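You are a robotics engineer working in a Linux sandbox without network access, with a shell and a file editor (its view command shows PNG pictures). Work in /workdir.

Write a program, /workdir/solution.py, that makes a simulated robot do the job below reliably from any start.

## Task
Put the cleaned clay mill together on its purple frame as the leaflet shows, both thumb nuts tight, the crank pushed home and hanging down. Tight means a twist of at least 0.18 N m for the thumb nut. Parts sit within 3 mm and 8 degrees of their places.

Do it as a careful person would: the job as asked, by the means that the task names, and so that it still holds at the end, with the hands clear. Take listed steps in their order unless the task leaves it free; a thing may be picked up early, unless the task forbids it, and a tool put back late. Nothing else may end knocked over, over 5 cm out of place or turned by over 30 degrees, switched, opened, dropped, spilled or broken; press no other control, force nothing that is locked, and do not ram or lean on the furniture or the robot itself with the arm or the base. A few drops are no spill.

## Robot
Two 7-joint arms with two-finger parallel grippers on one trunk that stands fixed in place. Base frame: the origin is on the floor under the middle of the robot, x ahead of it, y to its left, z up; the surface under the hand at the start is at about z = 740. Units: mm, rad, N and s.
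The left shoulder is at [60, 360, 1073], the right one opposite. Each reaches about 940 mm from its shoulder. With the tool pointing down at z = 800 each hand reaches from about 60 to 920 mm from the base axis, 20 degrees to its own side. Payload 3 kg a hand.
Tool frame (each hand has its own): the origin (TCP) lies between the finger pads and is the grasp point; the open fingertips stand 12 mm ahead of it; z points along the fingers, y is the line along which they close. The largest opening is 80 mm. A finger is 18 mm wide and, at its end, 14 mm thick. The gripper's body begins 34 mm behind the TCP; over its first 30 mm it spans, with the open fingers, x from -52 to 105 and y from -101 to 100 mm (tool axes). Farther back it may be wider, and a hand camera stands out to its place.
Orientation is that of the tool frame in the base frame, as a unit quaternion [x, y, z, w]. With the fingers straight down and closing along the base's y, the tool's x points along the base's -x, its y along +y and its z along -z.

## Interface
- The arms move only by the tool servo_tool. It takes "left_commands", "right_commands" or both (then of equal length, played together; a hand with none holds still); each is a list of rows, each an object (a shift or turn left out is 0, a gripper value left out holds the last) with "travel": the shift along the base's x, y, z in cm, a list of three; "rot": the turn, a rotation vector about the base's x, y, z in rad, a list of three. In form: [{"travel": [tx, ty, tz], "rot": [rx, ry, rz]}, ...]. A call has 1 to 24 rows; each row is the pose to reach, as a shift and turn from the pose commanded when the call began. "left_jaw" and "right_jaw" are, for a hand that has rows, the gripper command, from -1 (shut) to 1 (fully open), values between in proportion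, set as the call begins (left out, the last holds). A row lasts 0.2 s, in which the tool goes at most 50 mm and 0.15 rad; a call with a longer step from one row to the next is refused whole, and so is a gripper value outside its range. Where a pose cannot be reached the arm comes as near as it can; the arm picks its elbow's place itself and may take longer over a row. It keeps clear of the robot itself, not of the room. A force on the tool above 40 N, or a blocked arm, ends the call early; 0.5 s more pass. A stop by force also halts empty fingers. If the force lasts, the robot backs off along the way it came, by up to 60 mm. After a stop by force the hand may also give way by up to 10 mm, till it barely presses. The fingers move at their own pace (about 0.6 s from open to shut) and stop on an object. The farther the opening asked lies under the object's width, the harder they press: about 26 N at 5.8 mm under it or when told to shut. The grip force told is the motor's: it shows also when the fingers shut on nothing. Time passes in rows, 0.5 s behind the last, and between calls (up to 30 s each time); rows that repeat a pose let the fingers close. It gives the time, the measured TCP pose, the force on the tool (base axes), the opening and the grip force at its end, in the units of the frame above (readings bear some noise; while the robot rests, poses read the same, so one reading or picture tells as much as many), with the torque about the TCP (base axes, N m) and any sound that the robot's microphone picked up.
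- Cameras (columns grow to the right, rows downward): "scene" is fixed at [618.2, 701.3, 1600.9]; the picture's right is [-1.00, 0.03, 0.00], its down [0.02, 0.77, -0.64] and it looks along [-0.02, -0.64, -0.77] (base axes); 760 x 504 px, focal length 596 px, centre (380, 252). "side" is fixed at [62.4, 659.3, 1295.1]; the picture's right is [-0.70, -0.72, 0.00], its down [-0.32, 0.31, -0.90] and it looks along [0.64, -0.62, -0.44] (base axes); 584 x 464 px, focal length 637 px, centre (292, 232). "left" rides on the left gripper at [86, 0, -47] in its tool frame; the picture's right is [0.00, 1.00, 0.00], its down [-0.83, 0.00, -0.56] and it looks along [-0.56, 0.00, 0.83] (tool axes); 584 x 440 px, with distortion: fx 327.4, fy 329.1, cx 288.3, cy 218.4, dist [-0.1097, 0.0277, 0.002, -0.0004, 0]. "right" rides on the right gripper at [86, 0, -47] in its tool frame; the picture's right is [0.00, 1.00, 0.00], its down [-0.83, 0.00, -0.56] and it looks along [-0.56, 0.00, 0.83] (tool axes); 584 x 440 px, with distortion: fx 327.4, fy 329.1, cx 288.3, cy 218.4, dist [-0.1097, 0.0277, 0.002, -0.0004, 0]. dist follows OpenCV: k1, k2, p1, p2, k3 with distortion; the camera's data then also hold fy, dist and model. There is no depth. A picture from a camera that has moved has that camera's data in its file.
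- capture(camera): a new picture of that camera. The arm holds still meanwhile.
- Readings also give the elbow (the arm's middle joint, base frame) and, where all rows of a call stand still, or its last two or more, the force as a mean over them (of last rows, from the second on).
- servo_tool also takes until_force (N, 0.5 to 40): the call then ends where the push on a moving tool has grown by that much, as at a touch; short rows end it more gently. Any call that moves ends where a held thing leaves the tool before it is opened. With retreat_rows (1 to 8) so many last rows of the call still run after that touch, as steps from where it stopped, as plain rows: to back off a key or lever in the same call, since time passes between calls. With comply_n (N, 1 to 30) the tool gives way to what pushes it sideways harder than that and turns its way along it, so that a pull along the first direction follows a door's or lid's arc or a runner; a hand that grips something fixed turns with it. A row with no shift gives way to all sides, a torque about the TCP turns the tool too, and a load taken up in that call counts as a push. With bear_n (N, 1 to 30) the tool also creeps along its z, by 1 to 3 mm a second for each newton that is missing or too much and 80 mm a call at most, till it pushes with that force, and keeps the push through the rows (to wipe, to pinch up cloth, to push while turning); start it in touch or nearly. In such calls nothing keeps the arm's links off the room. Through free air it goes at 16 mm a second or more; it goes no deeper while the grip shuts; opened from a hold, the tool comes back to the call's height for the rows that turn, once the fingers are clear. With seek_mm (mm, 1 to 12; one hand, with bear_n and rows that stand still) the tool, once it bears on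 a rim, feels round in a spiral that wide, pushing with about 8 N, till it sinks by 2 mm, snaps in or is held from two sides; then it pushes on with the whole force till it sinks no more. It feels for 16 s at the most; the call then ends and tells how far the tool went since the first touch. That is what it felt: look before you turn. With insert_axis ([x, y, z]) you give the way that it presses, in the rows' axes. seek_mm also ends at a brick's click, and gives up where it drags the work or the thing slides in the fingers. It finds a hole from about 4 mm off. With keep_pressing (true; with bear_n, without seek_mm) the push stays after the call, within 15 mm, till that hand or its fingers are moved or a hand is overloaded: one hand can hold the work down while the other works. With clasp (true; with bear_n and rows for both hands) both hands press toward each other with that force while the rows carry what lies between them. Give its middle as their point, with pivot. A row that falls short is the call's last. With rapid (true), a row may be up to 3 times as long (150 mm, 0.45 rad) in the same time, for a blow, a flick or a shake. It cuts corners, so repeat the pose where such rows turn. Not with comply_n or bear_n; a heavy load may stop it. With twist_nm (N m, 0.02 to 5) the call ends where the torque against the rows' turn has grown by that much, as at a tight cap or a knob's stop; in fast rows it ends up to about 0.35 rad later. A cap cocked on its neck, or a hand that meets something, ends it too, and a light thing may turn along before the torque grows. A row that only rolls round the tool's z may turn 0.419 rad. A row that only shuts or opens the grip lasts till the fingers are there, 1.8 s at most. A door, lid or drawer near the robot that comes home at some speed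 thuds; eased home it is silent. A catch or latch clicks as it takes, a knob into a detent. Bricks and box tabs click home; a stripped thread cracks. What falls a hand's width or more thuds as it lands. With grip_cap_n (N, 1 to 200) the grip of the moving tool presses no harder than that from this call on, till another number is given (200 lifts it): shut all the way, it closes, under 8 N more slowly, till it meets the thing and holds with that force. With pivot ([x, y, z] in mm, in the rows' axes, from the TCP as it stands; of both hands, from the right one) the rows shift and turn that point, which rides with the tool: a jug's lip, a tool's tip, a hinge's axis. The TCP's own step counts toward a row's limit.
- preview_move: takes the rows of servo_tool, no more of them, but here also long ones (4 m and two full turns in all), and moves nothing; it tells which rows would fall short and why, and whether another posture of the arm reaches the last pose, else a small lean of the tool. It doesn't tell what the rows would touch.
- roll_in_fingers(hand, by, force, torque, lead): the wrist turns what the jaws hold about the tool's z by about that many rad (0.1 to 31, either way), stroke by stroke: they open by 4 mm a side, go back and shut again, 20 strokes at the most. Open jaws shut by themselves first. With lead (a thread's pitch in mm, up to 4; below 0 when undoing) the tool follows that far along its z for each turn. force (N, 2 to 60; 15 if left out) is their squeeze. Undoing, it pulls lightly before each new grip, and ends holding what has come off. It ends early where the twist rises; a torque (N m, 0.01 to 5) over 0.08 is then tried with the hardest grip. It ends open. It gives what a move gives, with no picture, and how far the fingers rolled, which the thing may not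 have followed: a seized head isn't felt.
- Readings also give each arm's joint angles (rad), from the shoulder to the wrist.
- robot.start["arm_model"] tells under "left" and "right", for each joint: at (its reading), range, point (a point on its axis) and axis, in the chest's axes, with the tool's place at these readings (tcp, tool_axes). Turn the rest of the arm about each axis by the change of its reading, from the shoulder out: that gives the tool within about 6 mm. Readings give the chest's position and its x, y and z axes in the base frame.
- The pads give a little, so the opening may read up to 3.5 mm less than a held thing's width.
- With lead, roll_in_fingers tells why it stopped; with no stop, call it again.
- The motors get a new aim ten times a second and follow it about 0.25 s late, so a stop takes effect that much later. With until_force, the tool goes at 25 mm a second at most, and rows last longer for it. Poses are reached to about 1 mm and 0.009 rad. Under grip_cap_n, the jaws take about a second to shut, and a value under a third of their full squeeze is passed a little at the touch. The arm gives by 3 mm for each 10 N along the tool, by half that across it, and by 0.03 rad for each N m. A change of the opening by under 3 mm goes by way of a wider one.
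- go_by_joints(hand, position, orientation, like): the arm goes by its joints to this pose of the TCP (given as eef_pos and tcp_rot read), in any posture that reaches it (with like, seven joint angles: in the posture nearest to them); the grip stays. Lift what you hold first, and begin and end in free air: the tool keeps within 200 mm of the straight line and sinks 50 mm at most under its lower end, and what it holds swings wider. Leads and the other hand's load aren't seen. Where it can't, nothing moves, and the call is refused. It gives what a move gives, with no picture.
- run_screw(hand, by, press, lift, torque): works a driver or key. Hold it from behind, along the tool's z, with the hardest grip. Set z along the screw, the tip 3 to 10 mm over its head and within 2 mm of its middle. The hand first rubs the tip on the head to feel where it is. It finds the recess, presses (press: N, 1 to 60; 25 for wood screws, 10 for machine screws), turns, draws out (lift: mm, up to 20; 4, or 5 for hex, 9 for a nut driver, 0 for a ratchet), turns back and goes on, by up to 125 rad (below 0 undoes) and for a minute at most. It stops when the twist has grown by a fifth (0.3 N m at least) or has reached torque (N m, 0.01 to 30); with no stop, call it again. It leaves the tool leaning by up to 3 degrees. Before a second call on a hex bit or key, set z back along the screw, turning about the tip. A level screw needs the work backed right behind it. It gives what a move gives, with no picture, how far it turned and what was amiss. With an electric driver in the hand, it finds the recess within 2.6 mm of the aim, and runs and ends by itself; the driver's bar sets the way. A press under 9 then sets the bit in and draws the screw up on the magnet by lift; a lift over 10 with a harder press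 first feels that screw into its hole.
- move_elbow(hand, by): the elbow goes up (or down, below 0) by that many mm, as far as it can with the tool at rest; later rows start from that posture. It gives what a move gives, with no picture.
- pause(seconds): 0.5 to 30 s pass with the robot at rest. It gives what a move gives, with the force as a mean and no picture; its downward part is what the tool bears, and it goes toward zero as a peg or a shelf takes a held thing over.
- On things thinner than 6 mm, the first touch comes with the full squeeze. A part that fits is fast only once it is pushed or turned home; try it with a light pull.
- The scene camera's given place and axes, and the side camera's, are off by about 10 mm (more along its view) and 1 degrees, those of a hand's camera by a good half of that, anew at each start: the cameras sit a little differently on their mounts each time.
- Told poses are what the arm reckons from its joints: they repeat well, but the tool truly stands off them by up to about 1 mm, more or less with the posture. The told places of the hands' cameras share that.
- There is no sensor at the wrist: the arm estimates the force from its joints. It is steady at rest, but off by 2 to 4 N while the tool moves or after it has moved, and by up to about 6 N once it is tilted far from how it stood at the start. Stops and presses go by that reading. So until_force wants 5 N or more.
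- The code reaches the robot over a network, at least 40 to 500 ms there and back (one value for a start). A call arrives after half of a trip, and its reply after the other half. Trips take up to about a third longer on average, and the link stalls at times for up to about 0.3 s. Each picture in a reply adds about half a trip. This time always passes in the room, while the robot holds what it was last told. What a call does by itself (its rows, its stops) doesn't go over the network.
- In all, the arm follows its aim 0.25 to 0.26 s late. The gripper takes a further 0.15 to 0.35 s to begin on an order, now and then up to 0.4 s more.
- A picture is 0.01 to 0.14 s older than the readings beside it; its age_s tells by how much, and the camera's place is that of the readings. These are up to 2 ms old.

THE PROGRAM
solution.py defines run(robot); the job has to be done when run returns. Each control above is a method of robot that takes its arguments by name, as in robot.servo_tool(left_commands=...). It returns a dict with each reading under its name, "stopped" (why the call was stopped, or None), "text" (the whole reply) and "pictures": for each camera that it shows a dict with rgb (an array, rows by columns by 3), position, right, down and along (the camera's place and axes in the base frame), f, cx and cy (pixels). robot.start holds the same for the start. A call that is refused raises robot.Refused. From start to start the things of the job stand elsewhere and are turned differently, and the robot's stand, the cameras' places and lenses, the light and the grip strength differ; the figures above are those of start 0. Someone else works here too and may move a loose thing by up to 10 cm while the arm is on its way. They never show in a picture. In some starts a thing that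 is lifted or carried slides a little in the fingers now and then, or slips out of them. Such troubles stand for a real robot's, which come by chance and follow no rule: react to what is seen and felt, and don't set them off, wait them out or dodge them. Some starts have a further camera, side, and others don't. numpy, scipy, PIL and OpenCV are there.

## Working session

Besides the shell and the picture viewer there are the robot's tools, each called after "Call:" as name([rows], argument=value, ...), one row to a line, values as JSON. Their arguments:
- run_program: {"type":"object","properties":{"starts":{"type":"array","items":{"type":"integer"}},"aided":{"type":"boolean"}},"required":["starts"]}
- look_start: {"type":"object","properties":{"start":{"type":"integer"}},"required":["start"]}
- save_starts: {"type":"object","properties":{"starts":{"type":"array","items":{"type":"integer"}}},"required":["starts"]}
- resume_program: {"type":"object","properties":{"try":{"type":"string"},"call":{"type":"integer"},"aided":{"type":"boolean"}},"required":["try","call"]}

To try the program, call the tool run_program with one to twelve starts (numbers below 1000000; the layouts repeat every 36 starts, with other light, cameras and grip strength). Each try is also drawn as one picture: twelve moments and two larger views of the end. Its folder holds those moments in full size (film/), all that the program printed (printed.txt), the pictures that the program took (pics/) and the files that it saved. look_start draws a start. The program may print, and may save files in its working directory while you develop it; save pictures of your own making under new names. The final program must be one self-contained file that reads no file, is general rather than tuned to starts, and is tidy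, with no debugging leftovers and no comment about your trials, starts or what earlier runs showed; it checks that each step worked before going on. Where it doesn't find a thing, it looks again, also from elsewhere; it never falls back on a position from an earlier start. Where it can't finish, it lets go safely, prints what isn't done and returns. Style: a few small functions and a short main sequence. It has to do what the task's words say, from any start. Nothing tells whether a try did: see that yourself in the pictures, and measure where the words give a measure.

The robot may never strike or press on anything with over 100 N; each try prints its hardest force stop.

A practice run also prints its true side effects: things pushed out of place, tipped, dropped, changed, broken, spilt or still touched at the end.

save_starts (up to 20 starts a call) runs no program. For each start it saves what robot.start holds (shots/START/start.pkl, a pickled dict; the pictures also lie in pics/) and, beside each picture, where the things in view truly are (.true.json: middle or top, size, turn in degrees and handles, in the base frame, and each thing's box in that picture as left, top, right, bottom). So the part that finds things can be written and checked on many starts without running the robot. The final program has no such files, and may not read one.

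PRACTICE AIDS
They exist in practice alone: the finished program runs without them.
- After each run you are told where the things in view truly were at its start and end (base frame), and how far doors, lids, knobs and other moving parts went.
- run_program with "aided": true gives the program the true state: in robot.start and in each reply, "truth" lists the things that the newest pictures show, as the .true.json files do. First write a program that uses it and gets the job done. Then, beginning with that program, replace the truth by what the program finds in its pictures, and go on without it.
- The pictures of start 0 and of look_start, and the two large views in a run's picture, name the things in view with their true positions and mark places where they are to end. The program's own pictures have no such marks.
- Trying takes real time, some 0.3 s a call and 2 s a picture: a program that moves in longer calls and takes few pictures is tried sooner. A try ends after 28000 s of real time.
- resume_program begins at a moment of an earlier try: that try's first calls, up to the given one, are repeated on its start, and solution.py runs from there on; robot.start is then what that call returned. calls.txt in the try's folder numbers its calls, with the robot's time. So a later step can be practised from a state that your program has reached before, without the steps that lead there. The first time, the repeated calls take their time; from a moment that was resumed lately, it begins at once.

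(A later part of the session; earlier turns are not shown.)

```bash
cd /workdir && cat src/d_*.py src/e_*.py
```

```text
# ---------------------------------------------------------------- the arms

DOWN = turn(Y, 180)
ROW_TIME = 0.2
PAD = 3.6
HAND = [([box(17, 94, (-102, -34)), box(17, 101, (-96, -42)), box(22, 60, (-102, -55)), box(31, 31, (-108, -85)),
          box(5, (-103, -45), (-125, -85)), box((-52, -20), 17, (-81, -44))], np.eye(4)),
        ([box(12, (-5, 18), (-28, -3)), box(6, (18, 75), (-22, -2))], CAMERA_IN_TOOL),
        ([box((0, 90), 29, (-130, -100))], turn(Z, 45)),
        *(([box(41, 17, (-150, -104)), box(17, 41, (-150, -104))], turn(Z, angle)) for angle in (0, 45))]


class Trouble(Exception):
    """A step did not work."""


def hand_pose(point, yaw=0.0, pitch=0.0, roll=0.0):
    """Fingers down, the camera looking towards yaw; pitch swings the fingers that way, roll to its left."""
    return shift(*point) @ turn(Z, yaw) @ turn(X, roll) @ turn(Y, -pitch) @ DOWN


def looking(point, distance, yaw, dip):
    """The tool pose whose camera looks at the point from that far, dip degrees below level."""
    eye = hand_pose((0, 0, 0), yaw, 55.8 - dip) @ CAMERA_IN_TOOL
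    eye[:3, 3] = point - distance * eye[:3, 2]
    return eye @ inverse(CAMERA_IN_TOOL)


class Arm:
    """One arm with its hand and camera. readings is shared by both arms.

    aim is the pose last commanded, frame the mill's pose as this arm has it, held the pose of the part in the tool's axes.
    """

    def __init__(self, robot, name, readings):
        self.robot, self.name, self.readings = robot, name, readings
        self.inward = 1 if name == "right" else -1
        self.model = {key: np.array(value) for key, value in readings["arm_model"][name].items()}
        self.chest = shift(*readings["chest position"])
        self.chest[:3, :3] = np.transpose(readings["chest axes"])
        self.mount, self.bias, self.offsets = np.eye(4), np.zeros(3), []
        self.aim = self.tool
        self.frame = None
        self.part = self.grip = self.held = None

    @property
    def tool(self):
        pose = shift(*self.readings[self.name + "_eef_pos"])
        pose[:3, :3] = Rotation.from_quat(self.readings[self.name + "_tcp_rot"]).as_matrix()
        return pose

    @property
    def opening(self):
        return self.readings[self.name + "_opening"]

    @property
    def empty(self):
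        return self.opening < 1.2

    @property
    def loads(self):
        return [(self.part.kind.shape, self.held)] if self.part else []

    def skin(self, tool):
        """Points on the hand and wrist at a tool pose."""
        wrist = Shape(fingers(self.opening), [(-150 * Z, -250 * Z, 52)])
        return apply(tool, np.vstack([wrist.skin] + [apply(pose, Shape(boxes, pitch=99).skin) for boxes, pose in HAND]))

    def look(self):
        view = View(self, self.robot.capture(camera=self.name)["pictures"][self.name])
        self.offsets.append(self.tool[:3, 3] - view.tool[:3, 3] + self.bias)
        return view

    def servo(self, poses, opening=None, **options):
        """Plays one call's worth of poses; returns why it ended early, or None."""
        options[self.name + "_commands"] = [{"travel": (travel / 10).tolist(), "rot": rot.tolist()}
                                            for travel, rot in (gap(self.aim, pose) for pose in poses)]
        if opening is not None:
            options[self.name + "_jaw"] = float(np.clip(opening / 40 - 1, -1, 1))
        reply = self.robot.servo_tool(**options)
        self.readings.update(reply)
        short = "out of reach" in reply["text"] or self.distance(poses[-1]) > 9
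        stopped = reply["stopped"] or ("out of reach" if short else None)
        self.aim = self.tool if stopped else poses[-1]
        return stopped

    def roll(self, **options):
        """Turns what the fingers hold, stroke by stroke; returns why that ended, or None."""
        self.readings.update(self.robot.roll_in_fingers(hand=self.name, **options))
        self.aim = self.tool
        return self.readings["stopped"]

    def set_jaws(self, opening, **options):
        self.servo([self.aim] * 5, opening, **options)

    def distance(self, pose):
        return np.linalg.norm(pose[:3, 3] - self.tool[:3, 3])

    def heading(self, pose):
        """Splits an orientation into a yaw, within what the wrist can turn, and a lean."""
        sideways = np.cross(-Z, pose[:3, 2])
        lean = unit(sideways) * np.arctan2(np.linalg.norm(sideways), -pose[2, 2])
        ahead = twist([0, 0, 0, *-lean])[:3, :3] @ -pose[:3, 0]
        middle = 70 * self.inward
        return (np.degrees(np.arctan2(ahead[1], ahead[0])) - middle + 180) % 360 - 180 + middle, lean

    def line(self, start, end, speed=200.0):
        """Poses, a row apart, along the straight way between two poses."""
        (yaw0, lean0), (yaw1, lean1) = self.heading(start), self.heading(end)
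        travel = end[:3, 3] - start[:3, 3]
        swing = np.radians(abs(yaw1 - yaw0)) + np.linalg.norm(lean1 - lean0)
        count = int(max(np.linalg.norm(travel) / (speed * ROW_TIME), swing / 0.13)) + 1
        return [twist([*(start[:3, 3] + t * travel), *(lean0 + t * (lean1 - lean0))])
                @ turn(Z, yaw0 + t * (yaw1 - yaw0)) @ DOWN for t in np.arange(1, count + 1) / count]

    def follow(self, path, **options):
        """Moves through the poses; returns why it was stopped, or None."""
        for first in range(0, len(path), 23):
            poses = path[first:first + 23]
            stopped = self.servo(poses + poses[-1:], **options)
            if stopped:
                return stopped
        return None

    def move(self, *goals, speed=200.0, opening=None):
        """Moves straight from goal to goal through free air, where the readings also correct the aim."""
        path = [pose for start, end in zip((self.aim, *goals), goals) for pose in self.line(start, end, speed)]
        stopped = self.follow(path, opening=opening)
        self.aim = between(self.aim, self.tool, 0.25 if self.distance(self.aim) < 2.5 else 1)
        return stopped

    def feel(self, goal, force=8.0, speed=25.0):
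        """Moves gently till the goal or a touch; returns how much of the way is left."""
        self.follow(self.line(self.aim, goal, speed), until_force=force)
        return self.distance(goal)

    def joints_at(self, angles):
        """For many postures at once: the tool poses, and a point on and the direction of each joint's axis."""
        chain = np.tile(self.chest, (len(angles), 1, 1))
        points, axes = [], []
        for point, axis, change in zip(self.model["point"], unit(self.model["axis"]), (angles - self.model["at"]).T):
            points.append(chain[:, :3, :3] @ point + chain[:, :3, 3])
            axes.append(chain[:, :3, :3] @ axis)
            link = np.tile(np.eye(4), (len(angles), 1, 1))
            link[:, :3, :3] = Rotation.from_rotvec(np.outer(change, axis)).as_matrix()
            link[:, :3, 3] = point - link[:, :3, :3] @ point
            chain = chain @ link
        tool = shift(*self.model["tcp"])
        tool[:3, :3] = self.model["tool_axes"].T
        return chain @ tool, np.stack(points, 1), np.stack(axes, 1)

    def postures(self, goals):
        """Joint angles for many tool poses, and how far (rad) each stays from a limit; below zero if out of reach."""
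        goals = np.asarray(goals)
        low, high = self.model["range"].T.copy()
        low[3] = 0.55
        home = self.model["at"]
        angles = np.tile(home, (len(goals), 1))
        angles[:, 6] += np.radians([self.heading(goal)[0] for goal in goals]) * np.sign(self.model["axis"][6, 2])
        for _ in range(18):
            tools, points, axes = self.joints_at(angles)
            errors = np.c_[(goals[:, :3, 3] - tools[:, :3, 3]) / 400,
                           Rotation.from_matrix(goals[:, :3, :3] @ tools[:, :3, :3].swapaxes(1, 2)).as_rotvec()]
            slopes = np.dstack([np.cross(axes, tools[:, None, :3, 3] - points) / 400, axes])
            steps = slopes @ np.linalg.solve(slopes.swapaxes(1, 2) @ slopes + 3e-4 * np.eye(6), errors[..., None])
            steps = steps[..., 0] / np.maximum(abs(steps).max(1) / 0.35, 1)
            angles = np.clip(angles + steps, low, high)
        spare = np.minimum(angles - low, high - angles).min(1)
        return angles, np.where(abs(errors).max(1) < 0.003, spare, -1)

    def room(self, poses, openings, cloud, loads=()):
        """For each tool pose: the arm's distance from a cloud of points, and from its joints' limits.

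        Both are below zero where the pose is out of reach, the first also where the hand would be in the table.
        """
        angles, spare = self.postures(poses)
        _, joints, axes = self.joints_at(angles)
        room, openings = np.full(len(poses), -30.0), np.broadcast_to(openings, len(poses))
        for i in np.flatnonzero(spare >= 0):
            pieces = [(fingers(openings[i]), np.eye(4), 0), *((boxes, pose, 1.5) for boxes, pose in HAND),
                      *((shape.bounds, pose, 0) for shape, pose in loads)]
            if min(lowest(boxes, poses[i] @ pose) - 2 * margin for boxes, pose, margin in pieces[:4]) < TABLE:
                continue
            points = apply(inverse(poses[i]), cloud)
            near = points[(abs(points + 55 * Z) < (140, 130, 110)).all(1)]
            elbow, wrist, across = joints[i, 3], joints[i, 5], axes[i, 5]
            forearm = [wrist + 28 * across, wrist - 75 * across, (wrist + elbow) / 2 - 20 * across, elbow]
            links = [(*apply(poses[i], [-160 * Z, -235 * Z]), 52), *zip(forearm, forearm[1:], (63, 63, 80))]
            tall = cloud[cloud[:, 2] > min(min(a[2], b[2]) - radius for a, b, radius in links) - 25]
            room[i] = min([distance_to_boxes(apply(inverse(pose), near), boxes).min(initial=25) - margin
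                           for boxes, pose, margin in pieces]
                          + [distance_to_line(tall, a, b).min(initial=200) - radius for a, b, radius in links])
        return room, spare


# ---------------------------------------------------------------- what is where

# A lie is a way of resting; it is searched for by a colour cue at some heights, and has to score the least.
Lie = namedtuple("Lie", "pose cue heights yaws least")
Kind = namedtuple("Kind", "name shape colour count symmetries lies")
FLIPS = [np.eye(4), turn(X, 180), turn(Y, 180), turn(Z, 180)]
HALF_TURN, FULL_TURN = range(-90, 90, 3), range(0, 360, 6)
KINDS = (
    Kind("tray", TRAY, "yellow", 1, FLIPS[:1],
         [Lie(shift(z=9) @ flip, "yellow", (9,), HALF_TURN, 0.5) for flip in FLIPS[:2]]),
    Kind("cover", COVER, "purple", 2, FLIPS,
         [Lie(shift(z=5), "purple", (6,), HALF_TURN, 0.5), Lie(shift(z=11) @ turn(X, 90), "purple", (16,), HALF_TURN, 0.5)]),
    Kind("roller", ROLLER, "grey", 2, [turn(Y, angle) for angle in range(0, 360, 2)],
         [Lie(shift(z=height), "grey", (height + 4,), HALF_TURN, 0.55) for height in (22.3, 12.4)]),
    Kind("crank", CRANK, "grey", 1, FLIPS[:1],
         [Lie(shift(z=8.8) @ turn(Y, angle), "grey", (10,), FULL_TURN, 0.55) for angle in (90, -90)]),
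    Kind("scraper", SCRAPER, "grey", 2, FLIPS,
         [Lie(shift(z=30.5), "bright line", (53,), range(-90, 90, 2), 0.45),
          Lie(shift(z=2) @ turn(Y, -90), "grey", (4,), HALF_TURN, 0.55)]),
    Kind("nut", NUT, "black", 2, [turn(Z, angle) for angle in range(0, 360, 2)],
         [*(Lie(shift(z=8) @ flip, "black", (10,), [0], 0.5) for flip in FLIPS[:2]),
          Lie(shift(z=13.3) @ turn(Y, -90), "black", (14,), range(0, 360, 20), 0.5)]))
PARKED = {side: hand_pose((400, -470 * side, 1050), 40 * side) for side in (-1, 1)}
FINE = [(reach, None) for reach in (8, 5, 3, 2)]
COARSE = [(14, None), *FINE]


class Part:
    """pose is None while the part is in a hand or lost; seen is where it last was."""

    def __init__(self, kind):
        self.kind, self.pose, self.seated = kind, None, False
        self.seen = np.array([650, 0, TABLE])

    def lose(self, near, why):
        self.pose, self.seen = None, near[:3, 3]
        return Trouble(f"the {self.kind.name} {why}")


class Workplace:
    """The two arms and all that is known of the things round them."""

    def __init__(self, robot):
        readings = dict(robot.start)
        self.arms = [Arm(robot, name, readings) for name in ("left", "right")]
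        self.first_views = [View(arm, readings["pictures"][arm.name]) for arm in self.arms]
        self.parts = [Part(kind) for kind in KINDS for _ in range(kind.count)]
        self.frame = None
        self.fixed = []
        self.clutter = np.zeros((0, 3))

    def other(self, arm):
        return self.arms[arm is self.arms[0]]

    def loose(self, *names):
        return [part for part in self.parts if part.kind.name in names and not part.seated]

    def things(self, but=None):
        """(shape, pose) of everything known other than the frame, what is in a hand, and one part."""
        return self.fixed + [(part.kind.shape, part.pose) for part in self.parts
                             if part is not but and part.pose is not None]

    def screens(self, but=None):
        return [(FRAME, self.frame)] + [(shape, pose) for shape, pose in self.things(but) if shape is not REST]

    def cloud(self, but=None):
        return np.vstack([self.clutter] + [apply(pose, shape.skin)
                                           for shape, pose in [(FRAME_BULK, self.frame), *self.things(but)]])

    def travel(self, arm, goal, opening=None):
        """Takes a hand to a pose by the lowest way that clears everything. The other arm makes way first."""
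        if goal is not PARKED[arm.inward]:
            self.park(self.other(arm))
        ends, cloud, ways = (arm.aim, goal), self.cloud(), []
        for height in [*np.arange(min(end[2, 3] for end in ends), TABLE + 280, 35), TABLE + 300]:
            corners = [ends[0], *(shift(z=max(height - end[2, 3], 0)) @ end for end in ends), goal]
            path = [pose for a, b in zip(corners, corners[1:]) for pose in arm.line(a, b, 150)]
            room, _ = arm.room([arm.aim, *path], max(arm.opening, opening or 0), cloud, arm.loads)
            ways.append((room.min(), corners[1:]))
            if room.min() >= min(18, room[0], room[-1]) - 1.5 and np.median(room) >= min(18, max(room[0], room[-1]) - 6):
                ways = ways[-1:]
                break
        stopped = arm.move(*max(ways, key=lambda way: way[0])[1], speed=130 if arm.part else 200, opening=opening)
        if stopped:
            raise Trouble(f"the {arm.name} arm was stopped on its way: {stopped}")

    def park(self, arm):
        if arm.distance(PARKED[arm.inward]) > 20:
            self.travel(arm, PARKED[arm.inward])

    def find(self, part, views, anyhow=False):
        """Looks for a part in some views: in its lies and, if need be, anyhow round where it was last seen."""
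        kind, screens, found = part.kind, self.screens(part), []
        for lie in kind.lies if anyhow else kind.lies[:1]:
            for pose, score in search(views, kind.shape, lie.pose, lie.cue, lie.heights, lie.yaws, screens, 3):
                if score > lie.least:
                    pose, support = refine(views, kind.shape, pose, (5, 5, 0.05, 0.01, 0.01, 4), FINE[1:], screens)
                    found.append((support + (0.08 if lie is kind.lies[0] else 0.05), pose))
        if anyhow:
            alike = [(shape, pose) for shape, pose in [(PLATE, self.frame), (CHEEKS, self.frame), *screens]
                     if shape in LOOKALIKES[kind.colour]]
            for pose in rummage(views, kind.shape, kind.colour, part.seen, screens, alike):
                found.append(refine(views, kind.shape, pose, (5, 5, 5, 8, 8, 8), FINE, screens)[::-1])
        rating, pose = max(((support * filled(views, kind.shape, pose, kind.colour, screens), pose)
                            for support, pose in found), key=lambda one: one[0], default=(0, None))
        if rating > 0.3:
            part.pose = max((pose @ same for same in kind.symmetries), key=lambda one: one[2, :3] @ (0.2, 0.1, 1))
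        return rating

    def confirm(self, part, view, spread=(3, 3, 0.05, 0.01, 0.01, 2)):
        """Corrects a loose part's pose by a close view, and makes sure that it is still there."""
        shape, colour, screens = part.kind.shape, part.kind.colour, self.screens(part)
        part.pose, support = refine([view], shape, part.pose, spread, COARSE, screens)
        if support < 0.3 or filled([view], shape, part.pose, colour, screens) < 0.6:
            raise part.lose(part.pose, "is no longer where it was")

    def look_at_mill(self, arm):
        """A view, corrected so that the frame is exactly where it shows."""
        view = arm.look()
        screens = self.things() + [(shape, one.tool @ pose) for one in self.arms for shape, pose in one.loads]
        shown, _ = refine([view], FRAME, arm.frame, (0.5, 0.5, 0.2, 0.03, 0.03, 0.3), FINE[1:], screens,
                          about=arm.frame @ shift(z=CHEEK_TOP))
        view.correction = self.frame @ inverse(shown)
        return view


def calibrate(arm, views, frame):
    """Finds how the hand camera sits on its mount and where this arm has the frame."""
    arm.bias = np.median(arm.offsets, axis=0)
    told = {view: shift(*arm.bias) @ view.told for view in views}
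    stages = [(CHEEKS, reach, "purple") for reach in (30, 15, 6)]
    stages += [(FRAME, reach, None) for reach in (5, 4, 3, 2, 2, 1.5)]
    x, support = fit(views, lambda x, view: inverse(told[view] @ twist(x[:6])) @ frame @ twist(x[6:]),
                     [6, 6, 6, 0.015, 0.015, 0.015, 20, 20, 0.2, 0.0005, 0.0005, 0.1], stages)
    if support < 0.45:
        raise Trouble("the frame does not show clearly")
    arm.mount, arm.frame = twist(x[:6]), frame @ twist(x[6:])
    return x, support


def look_from(arm, poses):
    views = []
    for pose in poses:
        if arm.move(pose):
            raise Trouble(f"the {arm.name} arm was stopped while looking round")
        views.append(arm.look())
    return views


def overview(arm):
    """Two poses, high above everything, from which an arm sees its half of the table."""
    return [looking((x, -y * arm.inward, TABLE + 350), 0, 0, dip) for x, y, dip in ((400, 220, 80), (560, 240, 68))]


def survey(place):
    """Finds the frame, calibrates the hand cameras on it, and finds the leaflet, the parts and the clutter."""
    views = list(place.first_views)
    for arm in place.arms:
        views += look_from(arm, [*overview(arm), PARKED[arm.inward]])
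    (frame, _), = search(views, CHEEKS, np.eye(4), "purple", (15, 55, 95), range(-90, 90, 5))
    wide = list(views)
    for arm in place.arms:
        close = look_from(arm, [looking(apply(frame, 85 * Z), distance, yaw * arm.inward, dip)
                                for yaw, dip, distance in ((10, 55, 225), (90, 50, 245), (160, 80, 230))])
        calibrate(arm, close, frame)
        views += close + look_from(arm, [looking((760, -330 * arm.inward, TABLE + 330), 0, 90 * arm.inward, 88),
                                         PARKED[arm.inward]])
    place.frame = place.arms[1].frame
    (leaflet, _), = search(wide, LEAFLET, LEAFLET_LEAN, "not wood", (0,), range(-20, 21, 4), place.screens())
    leaflet, _ = refine(wide, LEAFLET, leaflet, (30, 30, 1, 0.01, 0.1, 6), [(20, "not wood"), *FINE], place.screens())
    place.fixed.append((LEAFLET_BULK, leaflet))
    for part in place.parts:
        place.find(part, views)
    drying = [part.pose for part in place.loose("roller", "scraper") if part.pose is not None]
    if drying:
        along_rest = drying[-1][:3, 1]
        yaw = np.degrees(np.arctan2(-along_rest[0], along_rest[1]))
        place.fixed.append((REST, shift(*np.mean(drying, axis=0)[:2, 3], TABLE) @ turn(Z, yaw)))
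    place.clutter = clutter(views, [(FRAME_BULK, place.frame), *place.things()])


def look_round(place, point):
    """Views of a place on the table from several sides, taken high above it by the nearer arm."""
    arm, views = place.arms[int(point[1] < 0)], []
    for yaw in (-45, 15, 80, 145):
        stands = [looking((*point[:2], TABLE + 30), 300 / np.sin(np.radians(dip)), yaw * arm.inward, dip)
                  for dip in (58, 48, 70, 82)]
        room, spare = arm.room(stands, 80, place.cloud())
        for i in np.flatnonzero((room > 20) & (spare > 0.15))[:1]:
            place.travel(arm, stands[i], 80)
            views.append(arm.look())
    return views


def locate(place, part):
    """Looks for a lost part: round where it was last seen, then all over the table."""
    views = look_round(place, part.seen)
    if len(views) > 1:
        place.find(part, views, anyhow=True)
    if part.pose is not None:
        return
    for arm, index in itertools.product(place.arms, (0, 1)):
        place.travel(arm, overview(arm)[index], 80)
        views.append(arm.look())
    place.find(part, views, anyhow=True)
    if part.pose is None:
        raise part.lose(place.frame, "is nowhere to be seen")
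```

```bash
cd /workdir && cat src/f_*.py src/g_*.py
```

```text
# ---------------------------------------------------------------- choosing grips

HOVER = 55.0
IMPOSSIBLE = 50.0


class Grip:
    """A tool pose on a part, with the pads at a point or slid ahead of it.

    Fingers that come down askew turn the part as they shut: pose is the grip before that, hold after.
    A leaning hand dips no deeper than an upright one, unless it has to hold a round part by its middle.
    """

    def __init__(self, point, width, yaw, numbers, limits, axes=np.eye(4), centred=False):
        self.remake = lambda change: Grip(point, width, yaw, np.clip(numbers + change, *limits), limits, axes, centred)
        pitch, roll, slide, skew = numbers
        sin, cos = (wave(np.radians(np.abs([pitch, roll, skew]))) for wave in (np.sin, np.cos))
        self.width, self.opening = width, (width + 11 + 18 * sin[2]) / cos[2]
        lift = 0 if centred else 9 * sin[0] + (self.opening / 2 + 14.5) * sin[1] - 8.4 * (1 - cos[0] * cos[1])
        pads = apply(shift(*point) @ turn(Z, yaw), (slide, 0, lift))
        self.pose, self.hold = (axes @ hand_pose(pads, yaw + more, pitch, roll) @ shift(z=-PAD) for more in (skew, 0))
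        self.cost = np.abs(numbers) @ (1 / 40, 1 / 30, 1 / 60, 1 / 20)


def grips(point, width, yaws, pitches=(0,), rolls=(0,), slides=(0,), skews=(0,), **manner):
    table = np.array(list(itertools.product(pitches, rolls, slides, skews)))
    return [Grip(point, width, yaw, row, (table.min(0), table.max(0)), **manner) for yaw in yaws for row in table]


# fitting: grips to put a part in with. fetching: grips that only move it. laid: how to set it down for a fitting grip.
# turns: its ways of sitting, with their costs. It goes in against the way out, from entry to release (mm off its seat).
Method = namedtuple("Method", "fitting fetching laid turns out entry release")
ALONG, ACROSS, ANY_WAY = (90, -90), (0, 180), range(0, 360, 30)
LEANS = (0, 7, -7, 15, -15, -25, -35, -48)
EITHER_END = [(turn(Z, yaw), 0) for yaw in ACROSS]
X_UP, X_DOWN, Y_UP, Z_DOWN = turn(Y, 90), turn(Y, -90), turn(X, -90), turn(Y, 180)
CRANK_SIDES = ((-1, X_DOWN), (1, X_UP))
METHODS = {
    "tray": Method(
        grips((0, 0, 8), 58, ALONG, (-26,), slides=(-16,)),
        grips((0, 0, 3), 58, ALONG, LEANS, slides=(0, -55, 55)) + grips((0, 0, 8), 58, ALONG, (-26,), slides=(-12, -20))
        + [grip for end in (-71, 71) for grip in grips((0, end, 2), 2.5, ACROSS, LEANS, (0, -15, 15), (0, -13, 13))]
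        + grips((0, 0, 6), 58, ALONG, LEANS, slides=(-45, 45), axes=Z_DOWN),
        [shift(z=9)], EITHER_END, Z, 40, 0),
    "roller": Method(
        grips((0, 0, 0), 25, ALONG, rolls=(0, -5, 5, -10, 10, -15, 15), slides=(-4,), centred=True),
        grips((0, 0, 0), 25, ALONG, (0, -15), (0, -15, 15, -35, 35), (0, -15, 15, -30, 30), centred=True),
        [shift(z=12.4)], [(turn(Y, roll) @ end, abs(roll) / 80) for roll in range(-65, 66, 5) for end, _ in EITHER_END],
        Z, 24, 0.5),
    "scraper": Method(
        grips((0, 0, 14), 4, ALONG, (0, -15, -30), slides=(0, -15, 15)),
        grips((0, 0, 7.4), 45, ALONG, (0, -15, -30), slides=(-60, -45, 45, 60), axes=X_UP)
        + grips((0, 0, 17), 4, ALONG, (0, -20, 20), slides=(-60, -45, 45, 60)),
        [], EITHER_END, Z, 48, 13),
    "cover": Method(
        grips((0, 0, 5.2), 22, ACROSS, LEANS[:7], slides=(0, -20, 20)),
        grips((0, 0, 5.2), 22, ACROSS, LEANS, (0, -5, 5), (0, -48, 48), (0, -20, 20, -45, 45))
        + grips((0, 0, 2), 10, ACROSS, LEANS, slides=(-40, 40), axes=Y_UP),
        [shift(z=5)], EITHER_END, Z, 22, 0),
    "nut": Method(
        grips((0, 0, 3), 27, ANY_WAY),
        grips((0, 0, 2.5), 27, range(0, 360, 15), LEANS, (0, -8, 8)) + grips((0, 0, 2.5), 27, ANY_WAY, LEANS, axes=Z_DOWN)
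        + grips((-2.5, 0, 0), 27, ACROSS, (0, -30, -62), axes=X_UP, centred=True),
        [shift(z=8)], [(turn(Z, yaw), 0) for yaw in ANY_WAY], Z, 13, 5.5),
    "crank": Method(
        [grip for side, axes in CRANK_SIDES for grip in grips((60 * side, -41, 1.5), 17, (90,), (20,), axes=axes)],
        [grip for side, axes in CRANK_SIDES for grip in grips((60 * side, -34, 1.5), 17, ALONG, LEANS, axes=axes)
         + grips((30 * side, -9.5, 3), 6.5, ACROSS, LEANS, axes=axes)],
        [shift(z=8.8) @ inverse(axes) for _, axes in CRANK_SIDES], [(axes, 0) for _, axes in CRANK_SIDES], -Y, 27, 0)}


def strain(arm, tools, openings, cloud, ways_out=()):
    """How tight a fit each tool pose and the ways out of it are for the arm."""
    total = np.array([1e4 * (tool[2, 2] > 0.3) for tool in tools])
    openings = np.broadcast_to(openings, len(tools))
    for way_out in (lambda tool: tool, *ways_out):
        left = np.flatnonzero(total < IMPOSSIBLE + 20)
        if len(left):
            room, spare = arm.room([way_out(tools[i]) for i in left], openings[left], cloud)
            tight = 3 * np.exp(-room / 4) + 3 * np.exp(-spare / 0.2) + IMPOSSIBLE * ((room < 0.2) | (spare < 0.01))
            total[left] = np.maximum(total[left], tight)
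    return total


def cost_to_pick(arm, options, pose, cloud):
    ways_out = [lambda tool: tool @ shift(z=-20), lambda tool: tool @ shift(z=-HOVER), lambda tool: shift(z=30) @ tool]
    tools, openings, costs = zip(*((pose @ grip.pose, grip.opening, grip.cost) for grip in options))
    return strain(arm, tools, openings, cloud, ways_out) + costs


def best_grip(arm, options, pose, cloud):
    """The cheapest grip and its cost; where all are tight, small changes of the best ones are tried too."""
    options, costs, random = list(options), cost_to_pick(arm, options, pose, cloud), np.random.default_rng(0)
    for scale in (3, 3, 2, 2, 1, 1, 0.5):
        if 2.5 < costs.min() < 2000:
            options += [options[i].remake(scale * random.normal(0, (2, 1, 4, 3))) for i in np.repeat(costs.argsort()[:10], 6)]
            costs = np.r_[costs, cost_to_pick(arm, options[len(costs):], pose, cloud)]
    return options[costs.argmin()], costs.min()


def best_turn(arm, hold, opening, method, seat, cloud):
    """The easiest of the ways in which a part, held like that, may sit in its seat, and its cost."""
    tools = [arm.frame @ shift(*method.release * method.out) @ seat @ turned @ hold for turned, _ in method.turns]
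    way_out = shift(*arm.frame[:3, :3] @ method.out * (method.entry - method.release))
    costs = strain(arm, tools, opening, cloud, [lambda tool: way_out @ tool]) + [cost for _, cost in method.turns]
    return seat @ method.turns[costs.argmin()][0], costs.min()


def plan_fitting(place, parts, seat):
    """The part, arm and grip that fill a seat most easily, or None if no part can go straight in."""
    method, plans = METHODS[parts[0].kind.name], []
    for part, arm in itertools.product(parts, place.arms):
        costs, cloud = cost_to_pick(arm, method.fitting, part.pose, place.cloud()), place.cloud(part)
        order = [(costs[i], method.fitting[i]) for i in costs.argsort() if costs[i] < IMPOSSIBLE]
        totals = ((cost + best_turn(arm, grip.hold, grip.width + 4, method, seat, cloud)[1], part, arm, grip)
                  for cost, grip in order)
        plans += itertools.islice((plan for plan in totals if plan[0] < IMPOSSIBLE), 4)
    return min(plans, key=lambda plan: plan[0])[1:] if plans else None


def plan_fetching(place, parts):
    """The part, arm and grip with which one of the parts is most easily picked up at all."""
    method = METHODS[parts[0].kind.name]
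    *plan, cost = min(((part, arm, *best_grip(arm, method.fetching + method.fitting, part.pose, place.cloud()))
                       for part, arm in itertools.product(parts, place.arms)), key=lambda plan: plan[3])
    if cost > IMPOSSIBLE:
        raise plan[0].lose(plan[0].pose, "lies where no hand can get at it")
    return plan


# ---------------------------------------------------------------- taking and putting

# How far a part may be expected to sit off its grip without having slid: mm and degrees, in the tool's axes.
GIVE = {"roller": (1, 0.6, 0.4, 0.3, 0.2, 0.5), "scraper": (1, 0.6, 2, 0.5, 2, 0.5), "crank": (1, 0.6, 1, 1, 0.5, 0.7)}


def close_on(arm, part, grip):
    """Goes in from the hovering pose and shuts the fingers on a part."""
    goal = part.pose @ grip.pose
    arm.move(goal @ shift(z=10 - HOVER))
    if arm.feel(goal) < 2.5:
        if lowest(fingers(grip.opening), goal) < TABLE + 1.3:
            arm.feel(shift(z=-3) @ goal, speed=8)
            arm.follow([shift(z=0.7) @ arm.tool])
        arm.set_jaws(0)
    if arm.empty or abs(arm.opening - grip.width) > 5:
        arm.set_jaws(grip.opening)
        arm.move(goal @ shift(z=-HOVER), speed=80)
        raise part.lose(part.pose, "was not between the fingers")
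    arm.part, arm.grip, arm.held, part.pose = part, grip, inverse(grip.hold), None


def take(place, part, arm, grip):
    """Picks a part up, after a last look at it."""
    place.travel(arm, part.pose @ grip.pose @ shift(z=-HOVER), grip.opening)
    place.confirm(part, arm.look())
    close_on(arm, part, grip)
    arm.move(shift(z=30) @ arm.aim, speed=40)
    see_load(place, arm, [arm.look()])


def see_load(place, arm, views):
    """Finds how the held part sits in the fingers, where it may have sunk or turned. The first view is the arm's own."""
    kind, tool, screens = arm.part.kind, views[0].tool, place.screens()
    if arm.empty:
        raise Trouble(f"the {kind.name} slipped out of the fingers")
    pads, give = tool @ shift(z=PAD), GIVE.get(kind.name, (1, 0.6, 2, 0.3, 0.3, 0.5))
    start = tool @ arm.held
    fits = [refine(views, kind.shape, tool @ inverse(arm.grip.hold), give, COARSE, screens, pads)]
    swivel = start[:3, 1] @ tool[:3, :3] if kind.name == "crank" else Y
    for sunk, angle in itertools.product((0, 6), (0, -8, 8, -20, 20)):
        guess = shift(z=-sunk) @ pivoted(start, turn(swivel, angle), pads)
        pose, support = refine(views, kind.shape, guess, (2, 0.6, 4, *(0.4 + 5 * abs(swivel))), COARSE, screens, pads)
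        fits.append((pose, support - 0.17))
    arm.held = inverse(tool) @ max(fits, key=lambda one: one[1])[0]


def let_go(arm, pose, play=7):
    """Opens the hand on a part that now has that pose, and draws back."""
    arm.set_jaws(max(arm.opening, arm.grip.width + play))
    arm.part.pose, arm.part = pose, None
    clear = arm.aim @ shift(z=-8)
    arm.move(clear, shift(z=45) @ clear, speed=60)


def free_spot(place, arm, lies):
    """A pose on the open table, in one of the lies and in reach of both hands, for the part that an arm holds."""
    cloud = place.cloud()
    needed = np.where(cloud[:, 2] > TABLE + 30, 130, np.linalg.norm(arm.part.kind.shape.skin, axis=1).max() + 30)
    spots = np.array(list(itertools.product(range(410, 640, 20), range(-240, 241, 20))))
    space = np.array([(np.linalg.norm(cloud[:, :2] - spot, axis=1) - needed).min() for spot in spots])
    spots = spots[np.argsort(np.linalg.norm(spots - (540, -80 * arm.inward), axis=1) / 10 - np.minimum(space, 10))[:3]]
    poses = [shift(*spot, TABLE) @ turn(Z, yaw) @ lie for spot in spots for yaw in ANY_WAY for lie in lies]
    tools = [pose @ inverse(arm.held) for pose in poses]
    turning = np.array([abs(arm.heading(tool)[0] - arm.heading(arm.aim)[0]) for tool in tools])
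    costs = strain(arm, tools, arm.grip.opening, cloud) + turning / 200
    return poses[costs.argmin()] if costs.min(initial=IMPOSSIBLE) < IMPOSSIBLE else None


def set_down(place, arm, spot):
    place.travel(arm, shift(z=35) @ spot @ inverse(arm.held))
    arm.feel(spot @ inverse(arm.held), speed=18)
    let_go(arm, spot, 10)


def plan_handover(place, giver):
    """A pose in the air for the held part, and a fitting grip with which the other hand can take it there."""
    taker, options = place.other(giver), METHODS[giver.part.kind.name].fitting
    hand = cKDTree(giver.skin(inverse(giver.held)))
    grip = max(options, key=lambda grip: min(hand.query(taker.skin(grip.pose))[0].min(), 40) - 12 * grip.cost)
    poses = [twist([470, 0, TABLE + 260, *rot]) for rot in Rotation.random(1500, random_state=0).as_rotvec()]
    costs = np.zeros(len(poses))
    for arm, hold in ((giver, inverse(giver.held)), (taker, grip.pose)):
        tools = np.array([pose @ hold for pose in poses])
        costs += 3 * np.exp(-arm.postures(tools)[1] / 0.3) - 2 * tools[:, :3, 2] @ unit(np.array([0.3, arm.inward, -0.8]))
    return poses[costs.argmin()], grip


def hand_over(place, giver):
    """Passes the held part to the other hand, which takes it from another side."""
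    taker, part = place.other(giver), giver.part
    taker.set_jaws(METHODS[part.kind.name].fitting[0].opening)
    meeting, grip = plan_handover(place, giver)
    place.travel(giver, shift(*meeting[:3, 3] - giver.aim[:3, 3]) @ giver.aim)
    hover = meeting @ grip.pose @ shift(z=-HOVER)
    if giver.move(meeting @ inverse(giver.held), speed=100) or taker.move(hover @ shift(z=-70), hover) or giver.empty:
        raise Trouble(f"the hands could not meet to pass the {part.kind.name}")
    part.pose = giver.tool @ giver.held
    place.confirm(part, taker.look(), (3, 3, 3, 2, 2, 2))
    close_on(taker, part, grip)
    giver.set_jaws(giver.grip.opening)
    giver.part = None
    giver.move(giver.aim @ shift(z=-30), shift(y=-120 * giver.inward) @ giver.aim @ shift(z=-50), speed=100)
    see_load(place, taker, [taker.look()])


def get_hold(place, name, seat):
    """Gets a loose part into a hand in such a way that it can go into a seat. Returns the arm and how it will sit."""
    method = METHODS[name]
    for _ in range(6):
        arm = next((arm for arm in place.arms if arm.part), None)
        if arm is None:
            parts = found(place, name)
            take(place, *(plan_fitting(place, parts, seat) or plan_fetching(place, parts)))
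            continue
        sitting, cost = best_turn(arm, inverse(arm.held), arm.grip.width + 2, method, seat, place.cloud())
        if arm.grip in method.fitting and cost < IMPOSSIBLE + 5:
            return arm, sitting
        spot = free_spot(place, arm, method.laid)
        if spot is None:
            hand_over(place, arm)
        else:
            set_down(place, arm, spot)
    raise Trouble(f"the {name} could not be taken in a fitting way")


def found(place, name):
    """The loose parts of a kind, after looking for those that are lost."""
    for part in place.loose(name):
        if part.pose is None:
            locate(place, part)
    return place.loose(name)
```

```bash
cd /workdir && cat src/h_*.py src/y_debug.py src/z_try.py; cat off.py show.py lg.sh
```

```text
# ---------------------------------------------------------------- the steps of the leaflet

STEPS = [("tray", shift(z=15)),
         *(("roller", shift(x, 0, AXLE)) for x in (13.5, -13.5)),
         *(("scraper", shift(x, 0, 82.8)) for x in (41.85, -41.85)),
         *(("cover", shift(0, y, 110.6)) for y in (STUD_Y, -STUD_Y)),
         *(("nut", shift(0, y, 123.6)) for y in (STUD_Y, -STUD_Y)),
         ("crank", shift(-13.5, -98.8, AXLE))]
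TIGHT = 0.18


def line_up(place, arm, target):
    """Brings the held part to a pose in the frame's axes, judging both by the same pictures.

    A hand sees its own scraper only edge on, so the other hand watches that from the front.
    """
    place.travel(arm, arm.frame @ shift(*14 * METHODS[arm.part.kind.name].out) @ target @ inverse(arm.held))
    watchers = [arm]
    if arm.part.kind.name == "scraper":
        watchers.append(place.other(arm))
        if watchers[1].move(looking(apply(place.frame, 125 * Z), 310, 15 * watchers[1].inward, 20), opening=80):
            raise Trouble("the other hand could not come to watch")
    for _ in range(4):
        views = [place.look_at_mill(watcher) for watcher in watchers]
        see_load(place, arm, views)
        goal = arm.tool @ inverse(views[0].tool) @ place.frame @ target @ inverse(arm.held)
        settled = arm.part.kind.shape.apart(goal @ arm.held, arm.aim @ arm.held) < 0.8
        arm.follow(arm.line(arm.aim, goal, 30))
        if settled:
            break
    return watchers


def insert(place, arm, sitting):
    """Eases the held part into its seat. It circles a little at the mouth, so that no end stays caught on a rim."""
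    kind, method = arm.part.kind, METHODS[arm.part.kind.name]
    watchers = line_up(place, arm, shift(*method.entry * method.out) @ sitting)
    entry, held, out = arm.aim, arm.held, arm.frame[:3, :3] @ method.out
    sway = np.tile(circle(0, out, 1.1, 7)[0], (3, 1)) * np.minimum(np.arange(20, -1, -1) / 3, 1)[:, None]
    caught = arm.follow([shift(*side - depth * out) @ entry for side, depth in zip(sway, np.linspace(1.5, 7.5, 21))],
                        until_force=14)
    if kind.name in ("roller", "scraper"):
        see_load(place, arm, [place.look_at_mill(watcher) for watcher in watchers])
        caught = caught or kind.shape.apart(held, arm.held) > 3.5
    if caught or arm.feel(shift(*(method.release - method.entry) * out) @ entry, 8, 15) > 2.5:
        arm.move(entry, speed=30)
        raise Trouble(f"the {kind.name} did not go in")


def wrench(arm):
    """Turns the nut on with the hardest grip till it is well past tight or the fingers slip; returns the twist reached."""
    start, twists = arm.aim, [0.0] * 4
    arm.set_jaws(0)
    for _ in range(18):
        arm.servo([arm.aim @ turn(Z, 2.3)] * 2)
        twists.append(arm.readings[arm.name + "_wrist_torque"][2])
        if np.mean(twists[-5:]) > 2 * TIGHT:
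            break
    arm.set_jaws(arm.grip.opening)
    arm.move(start)
    return np.convolve(twists, np.ones(5) / 5).max()


def screw_down(arm, seat):
    """Runs the nut down its stud and makes it tight."""
    for _ in range(6):
        if arm.roll(by=31, force=15, torque=0.3, lead=1.0) and wrench(arm) > 1.4 * TIGHT:
            break
    else:
        raise Trouble("the thumb nut does not get tight")


def hang_crank(place, arm, seat):
    """Swings the crank down in loose fingers, lets it hang, and pushes its hub home with the fingertips."""
    axle, spoke = arm.frame[:3, 1], -60 * (arm.tool @ arm.held)[:3, 2]
    downward = np.sign(np.cross(spoke, axle)[2]) * axle
    arm.set_jaws(0, grip_cap_n=5)
    arm.follow([shift(*apply(turn(downward, angle), spoke) - spoke) @ arm.aim for angle in range(4, 61, 4)], until_force=12)
    arm.set_jaws(80, grip_cap_n=200)
    arm.part.pose, arm.part = place.frame @ seat, None
    arm.move(shift(*-35 * axle) @ arm.aim, speed=40)
    push = arm.frame @ hand_pose(apply(seat, -15.7 * Y), 90, 30) @ shift(9, 0, -12)
    arm.move(shift(*-40 * axle) @ push, shift(*-22 * axle) @ push, speed=80, opening=0)
    arm.feel(shift(*3.5 * axle) @ push, 12, 12)
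    arm.move(shift(*-25 * axle) @ push, speed=40)


def check_seat(place, arm, part, seat):
    """Looks at the mill from the front, and from the side if in doubt, to see that a part sits in its seat."""
    kind, due, views = part.kind, place.frame @ seat, []
    for yaw in (10, 60):
        middle = apply(arm.frame, (0, seat[1, 3], max(seat[2, 3], 60)))
        place.travel(arm, looking(middle, 230, yaw * arm.inward, 55), 80)
        views.append(place.look_at_mill(arm))
        pose, support = refine(views, kind.shape, due, (1, 1, 1, 0.7, 0.7, 0.7), FINE[1:], place.screens(part))
        if support > 0.45 and kind.shape.apart(pose, due) < 2.5:
            part.seated = True
            return
    raise part.lose(due, "does not sit in its place")


def fill(place, name, seat):
    """Puts one part into its seat and checks it."""
    arm, sitting = get_hold(place, name, seat)
    part = arm.part
    insert(place, arm, sitting)
    if name == "nut":
        screw_down(arm, seat)
    if name == "crank":
        hang_crank(place, arm, seat)
    else:
        let_go(arm, place.frame @ seat)
    check_seat(place, arm, part, seat)


def fetch_early(place, name):
    """Moves the parts that a filled mill would keep the hands from to the open table."""
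    method = METHODS[name]
    mill = [apply(place.frame @ seat, place.loose(kind)[0].kind.shape.skin) for kind, seat in STEPS if place.loose(kind)]
    for part in found(place, name):
        cloud = np.vstack([place.cloud(), *mill])
        if all(cost_to_pick(arm, options, part.pose, cloud).min() > 4
               for options in (method.fitting, method.fetching) for arm in place.arms):
            _, arm, grip = plan_fetching(place, [part])
            take(place, part, arm, grip)
            put_aside(place, arm)


def put_aside(place, arm):
    """Sets the held part down on the open table: ready for fitting if that can be, else as the hand has it."""
    as_held = shift(*-arm.aim[:3, 3]) @ arm.aim @ arm.held
    as_held = shift(z=2 - lowest(arm.part.kind.shape.bounds, as_held)) @ as_held
    for lies in (METHODS[arm.part.kind.name].laid, [as_held]):
        spot = free_spot(place, arm, lies)
        if spot is not None:
            return set_down(place, arm, spot)
    raise Trouble(f"there is no room to set the {arm.part.kind.name} down")


def regroup(place):
    """After a mishap: notes what has slipped out, and lifts the empty hands clear of whatever may lie about."""
    for arm in place.arms:
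        if arm.part and (arm.empty or arm.opening > arm.grip.width + 6):
            arm.part.lose(arm.tool, "")
            arm.part = None
        if not arm.part and arm.aim[2, 3] < TABLE + 230:
            arm.move(shift(z=TABLE + 240 - arm.aim[2, 3]) @ arm.aim)


def persist(step, place, *details):
    """Runs a step, and runs it again after a mishap."""
    for _ in range(7):
        try:
            return step(place, *details)
        except Trouble as trouble:
            print(f"{trouble}; trying again")
            regroup(place)
    raise Trouble("too many mishaps in one step")


def run(robot):
    place, done = Workplace(robot), 0
    try:
        survey(place)
        for name, seat in STEPS:
            persist(fill, place, name, seat)
            done += 1
            if name == "tray":
                persist(fetch_early, place, "cover")
                persist(fetch_early, place, "nut")
    except Trouble as trouble:
        print(f"giving up: {trouble}. Not in place: {', '.join(name for name, _ in STEPS[done:])}")
    for arm in place.arms:
        if arm.part:
            put_aside(place, arm)
        place.park(arm)


# ================================================================ DEBUG (dev only)
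import pickle, time, os, traceback
np.set_printoptions(suppress=True, linewidth=200, precision=2)
_LOG = open('log.txt', 'w')
_N = {'call': 0, 'pic': 0}
def log(*a):
    print(*a, file=_LOG, flush=True)
def six(T):
    return np.r_[T[:3, 3], np.degrees(Rotation.from_matrix(T[:3, :3]).as_rotvec())].round(2)
class Spy:
    def __init__(self, robot):
        self.robot, self.start, self.Refused = robot, robot.start, robot.Refused
    def __getattr__(self, name):
        def call(**k):
            r = getattr(self.robot, name)(**k); _N['call'] += 1
            if name == 'capture':
                _N['picture'] = r['pictures'][k['camera']]; _N['truth'] = r.get('truth'); return r
            h = k.get('hand') or ('left' if 'left_commands' in k else 'right')
            rows = k.get(h + '_commands')
            opts = {a: (round(b, 2) if isinstance(b, float) else b) for a, b in k.items() if 'commands' not in a}
            known = ('left_', 'right_', 'chest', 'time_s', 'text', 'pictures', 'truth', 'left joints', 'right joints')
            extra = {a: b for a, b in r.items() if not a.startswith(known) and b is not None and not a.startswith('stopped in')}
            log(f"#{_N['call']} t{r.get('time_s', 0):.0f} {h[0]}", name if not rows else f"{len(rows)}r {(np.array(rows[-1]['travel']) * 10).round(1)}", opts or '',
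                '->', r.get(h + '_eef_pos'), 'F', r.get(h + '_contact_force'), 'M', r.get(h + '_wrist_torque'), 'o', r.get(h + '_opening'), r.get(h + '_grasp_force'), extra or '')
            return r
        return call
_look = Arm.look
def _look2(self):
    v = _look(self); v.n = _N['call']
    pickle.dump(dict(arm=self.name, picture={k: x for k, x in _N['picture'].items()}, opening=self.opening, truth=_N['truth'], state=state(_N['place'], False)), open(f'v{v.n:03d}.pkl', 'wb'))
    t = _N['truth']; t = t['things'] if isinstance(t, dict) else t
    if t and self.part:
        me = (self.tool @ self.taken)[:3, 3]
        c = [x for x in t if self.part.kind.name in x['name']]
        if c:
            x = min(c, key=lambda x: np.linalg.norm(x['centre'] - me))
            log(f"   v{v.n} TRUE {self.part.kind.name} in tool", ((x['centre'] - me) @ self.tool[:3, :3]).round(1), x['yaw'], x['tilt'], x['foot_top_z'])
    return v
Arm.look = _look2
_NAMES = {id(globals()[n]): n for n in 'FRAME TRAY ROLLER SCRAPER COVER NUT CRANK LEAFLET'.split()}
_refine = refine
def refine(views, shape, pose, *a, **k):
    p, s = _refine(views, shape, pose, *a, **k)
    if len(views) == 1 and hasattr(views[0], 'n'):
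        v = views[0]; d = gap(pose, p)
        log(f"   v{v.n} {_NAMES.get(id(shape))} sup {s:.2f} moved", d[0], np.degrees(d[1]), 'at', p[:3, 3])
        c = inverse(v.pose) @ p; q = apply(c, shape.outline(inverse(c)[:3, 3])[0])
        with open(f'o{v.n:03d}.pkl', 'ab') as f: pickle.dump((_NAMES.get(id(shape)), s, v.pixels(q[q[:, 2] > 5])), f)
    return p, s
def state(place, full=True):
    return dict(arms=[{k: (place.parts.index(v) if k == 'part' and v is not None else v) for k, v in vars(a).items() if k not in ('robot', 'readings')} for a in place.arms],
                parts=[{k: v for k, v in vars(p).items() if k != 'kind'} for p in place.parts], frame=place.frame,
                fixed=[p for _, p in place.fixed], clutter=place.clutter if full else None)
def checkpoint(place, name):
    pickle.dump((_N['call'], state(place)), open(f'c_{name}.pkl', 'wb')); log('=====', name, 'call', _N['call'], 'cpu %.0f' % time.process_time())
def restore(robot, file):
    _N['call'], s = pickle.load(open(file, 'rb'))
    place = Workplace.__new__(Workplace); readings = dict(robot.start)
    place.parts = [Part(kind) for kind in KINDS for _ in range(kind.count)]
    for p, d in zip(place.parts, s['parts']): vars(p).update(d)
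    place.arms = [Arm.__new__(Arm) for _ in range(2)]
    for a, d in zip(place.arms, s['arms']):
        vars(a).update(d, robot=robot, readings=readings); a.part = None if a.part is None else place.parts[a.part]
    place.frame, place.fixed, place.clutter = s['frame'], list(zip((LEAFLET_BULK, REST), s['fixed'])), s['clutter']
    _N['place'] = place
    return place


_OUT = []
_print = print
def print(*a, **k):
    if 'file' in k: return _print(*a, **k)
    log('PRINT', *a); _OUT.append(f'[{_N["call"]} ' + ' '.join(map(str, a)).replace('; trying again', '').replace('the ', '').replace('; commanded pose is now measured one', '')[:120] + ']')
_fill = fill
def fill(place, name, seat):
    _fill(place, name, seat); k = sum(p.seated for p in place.parts); _OUT.append(name[:3]); checkpoint(place, str(k))
_survey = survey
def survey(place):
    _N['place'] = place; _survey(place); checkpoint(place, '0')
_find = Workplace.find
def _find2(self, part, views, *a, **k):
    r = _find(self, part, views, *a, **k); log('FIND', part.kind.name, [getattr(v, 'n', 0) for v in views][-8:], 'rating %.2f' % r, None if part.pose is None else six(part.pose)); return r
Workplace.find = _find2
_locate = locate
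def locate(place, part):
    checkpoint(place, f'lost{_N["call"]}'); return _locate(place, part)
_run = run
def finish():
    import resource
    _print(' '.join(_OUT), 'cpu %.0f rss %.0f' % (time.process_time(), resource.getrusage(0).ru_maxrss / 1024))
def run(robot):
    try: _run(Spy(robot))
    except Exception: log(traceback.format_exc()); _OUT.append('CRASH ' + traceback.format_exc()[-250:])
    finish()
"""offline helpers: load(run,n) -> (place, arm, view, truth)"""
import pickle,glob,os,numpy as np,cv2
from solution import *
import solution as S_
np.set_printoptions(suppress=True,linewidth=220,precision=1)
_st=pickle.load(open('/workdir/shots/0/start.pkl','rb'))
def mkplace(s,opening=80):
    place=Workplace.__new__(Workplace); readings={k:v for k,v in _st.items() if k!='pictures'}
    readings['left_opening']=readings['right_opening']=opening
    place.parts=[Part(kind) for kind in KINDS for _ in range(kind.count)]
    for p,d in zip(place.parts,s['parts']): vars(p).update(d)
    place.arms=[Arm.__new__(Arm) for _ in range(2)]
    for a,d in zip(place.arms,s['arms']):
        vars(a).update(d,robot=None,readings=readings); a.part=None if a.part is None else place.parts[a.part]
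    place.frame,place.fixed,place.clutter=s['frame'],list(zip((LEAFLET_BULK,REST),s['fixed'])),s['clutter'] if s['clutter'] is not None else np.zeros((0,3))
    return place
def load(run,n):
    d=pickle.load(open(f'/workdir/runs/{run}/v{n:03d}.pkl','rb')); place=mkplace(d['state'],d['opening'])
    arm=place.arms[d['arm']=='right']; t=d.get('truth'); t=t['things'] if isinstance(t,dict) else t
    return place,arm,View(arm,d['picture']),t
def numbers(run): return sorted(int(os.path.basename(f)[1:-4]) for f in glob.glob(f'/workdir/runs/{run}/v*.pkl'))
def runs(pat): return sorted((os.path.basename(d) for d in glob.glob('/workdir/runs/'+pat)),key=lambda r:(r[:3],int(r.split('start')[1])))
def true_of(t,name,near):
    c=[x for x in t or [] if name in x['name']]
    return min(c,key=lambda x:np.linalg.norm(x['centre']-near)) if c else None
def draw(view,shape,pose,col=(255,0,0),im=None):
    im=view.rgb.copy() if im is None else im
    c=inverse(view.pose)@pose; q=apply(c,shape.outline(inverse(c)[:3,3])[0])
    for u,v in view.pixels(q[q[:,2]>5]): cv2.circle(im,(int(round(u)),int(round(v))),1,col,-1)
    return im
from tools_montage import montage
"""show.py RUN n n n ... [cols] : overlays of the fits in these views"""
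import sys,pickle,os,glob,numpy as np,cv2
from tools_montage import montage
d=glob.glob('/workdir/runs/'+sys.argv[1])[0]; ims=[]; lab=[]
args=[a for a in sys.argv[2:] if '=' not in a]; o=dict(a.split('=') for a in sys.argv[2:] if '=' in a)
allv=sorted(int(os.path.basename(f)[1:-4]) for f in glob.glob(d+'/v*.pkl')); ns=[]
for a in args: ns+=[n for n in allv if int(a.split('-')[0])<=n<=int(a.split('-')[-1])]
for n in ns:
    im=pickle.load(open(f'{d}/v{n:03d}.pkl','rb'))['picture']['rgb'].copy()
    im=np.uint8(np.clip(im*min(2,130/np.median(im)),0,255)) if o.get('gain','1')=='1' else im
    fits={}
    if os.path.exists(f'{d}/o{n:03d}.pkl') and o.get('raw')!='1':
        with open(f'{d}/o{n:03d}.pkl','rb') as f:
            while f.peek(1):
                name,s,px=pickle.load(f)
                if s>=fits.get(name,(-1,))[0]: fits[name]=(s,px)
    for name,(s,px) in fits.items():
        for u,v in px:
            if abs(u)<2000 and abs(v)<2000: cv2.circle(im,(int(round(u)),int(round(v))),1,(0,255,0) if name=='FRAME' else (255,0,0),-1)
    ims.append(im[::-1,::-1].copy()); lab.append(f'{n} '+' '.join(f'{k}{v[0]:.2f}' for k,v in fits.items()))
montage(ims,'/workdir/tmp/a.png',int(o.get('c',4)),float(o.get('s',.75)),lab)
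#!/bin/bash
# lg.sh RUN from to  (call numbers)
awk -v a=$2 -v b=$3 '/^#/{n=substr($1,2)+0} n>=a && n<=b' /workdir/runs/$1/log.txt | sed -e "s/(the readings are from after the stop)//; s/; the commanded pose is now the measured one//; s/, / /g; s/  */ /g; s/\[ /[/g; s/ \]/]/g; s/'//g; s/\(left\|right\)_jaw/jaw/; s/until_force/uf/" | sed "s/ M \[[^]]*\]//; s/stopped in row//; s/the force on the tool changed.*/touch/" | cut -c1-${4:-230}
```

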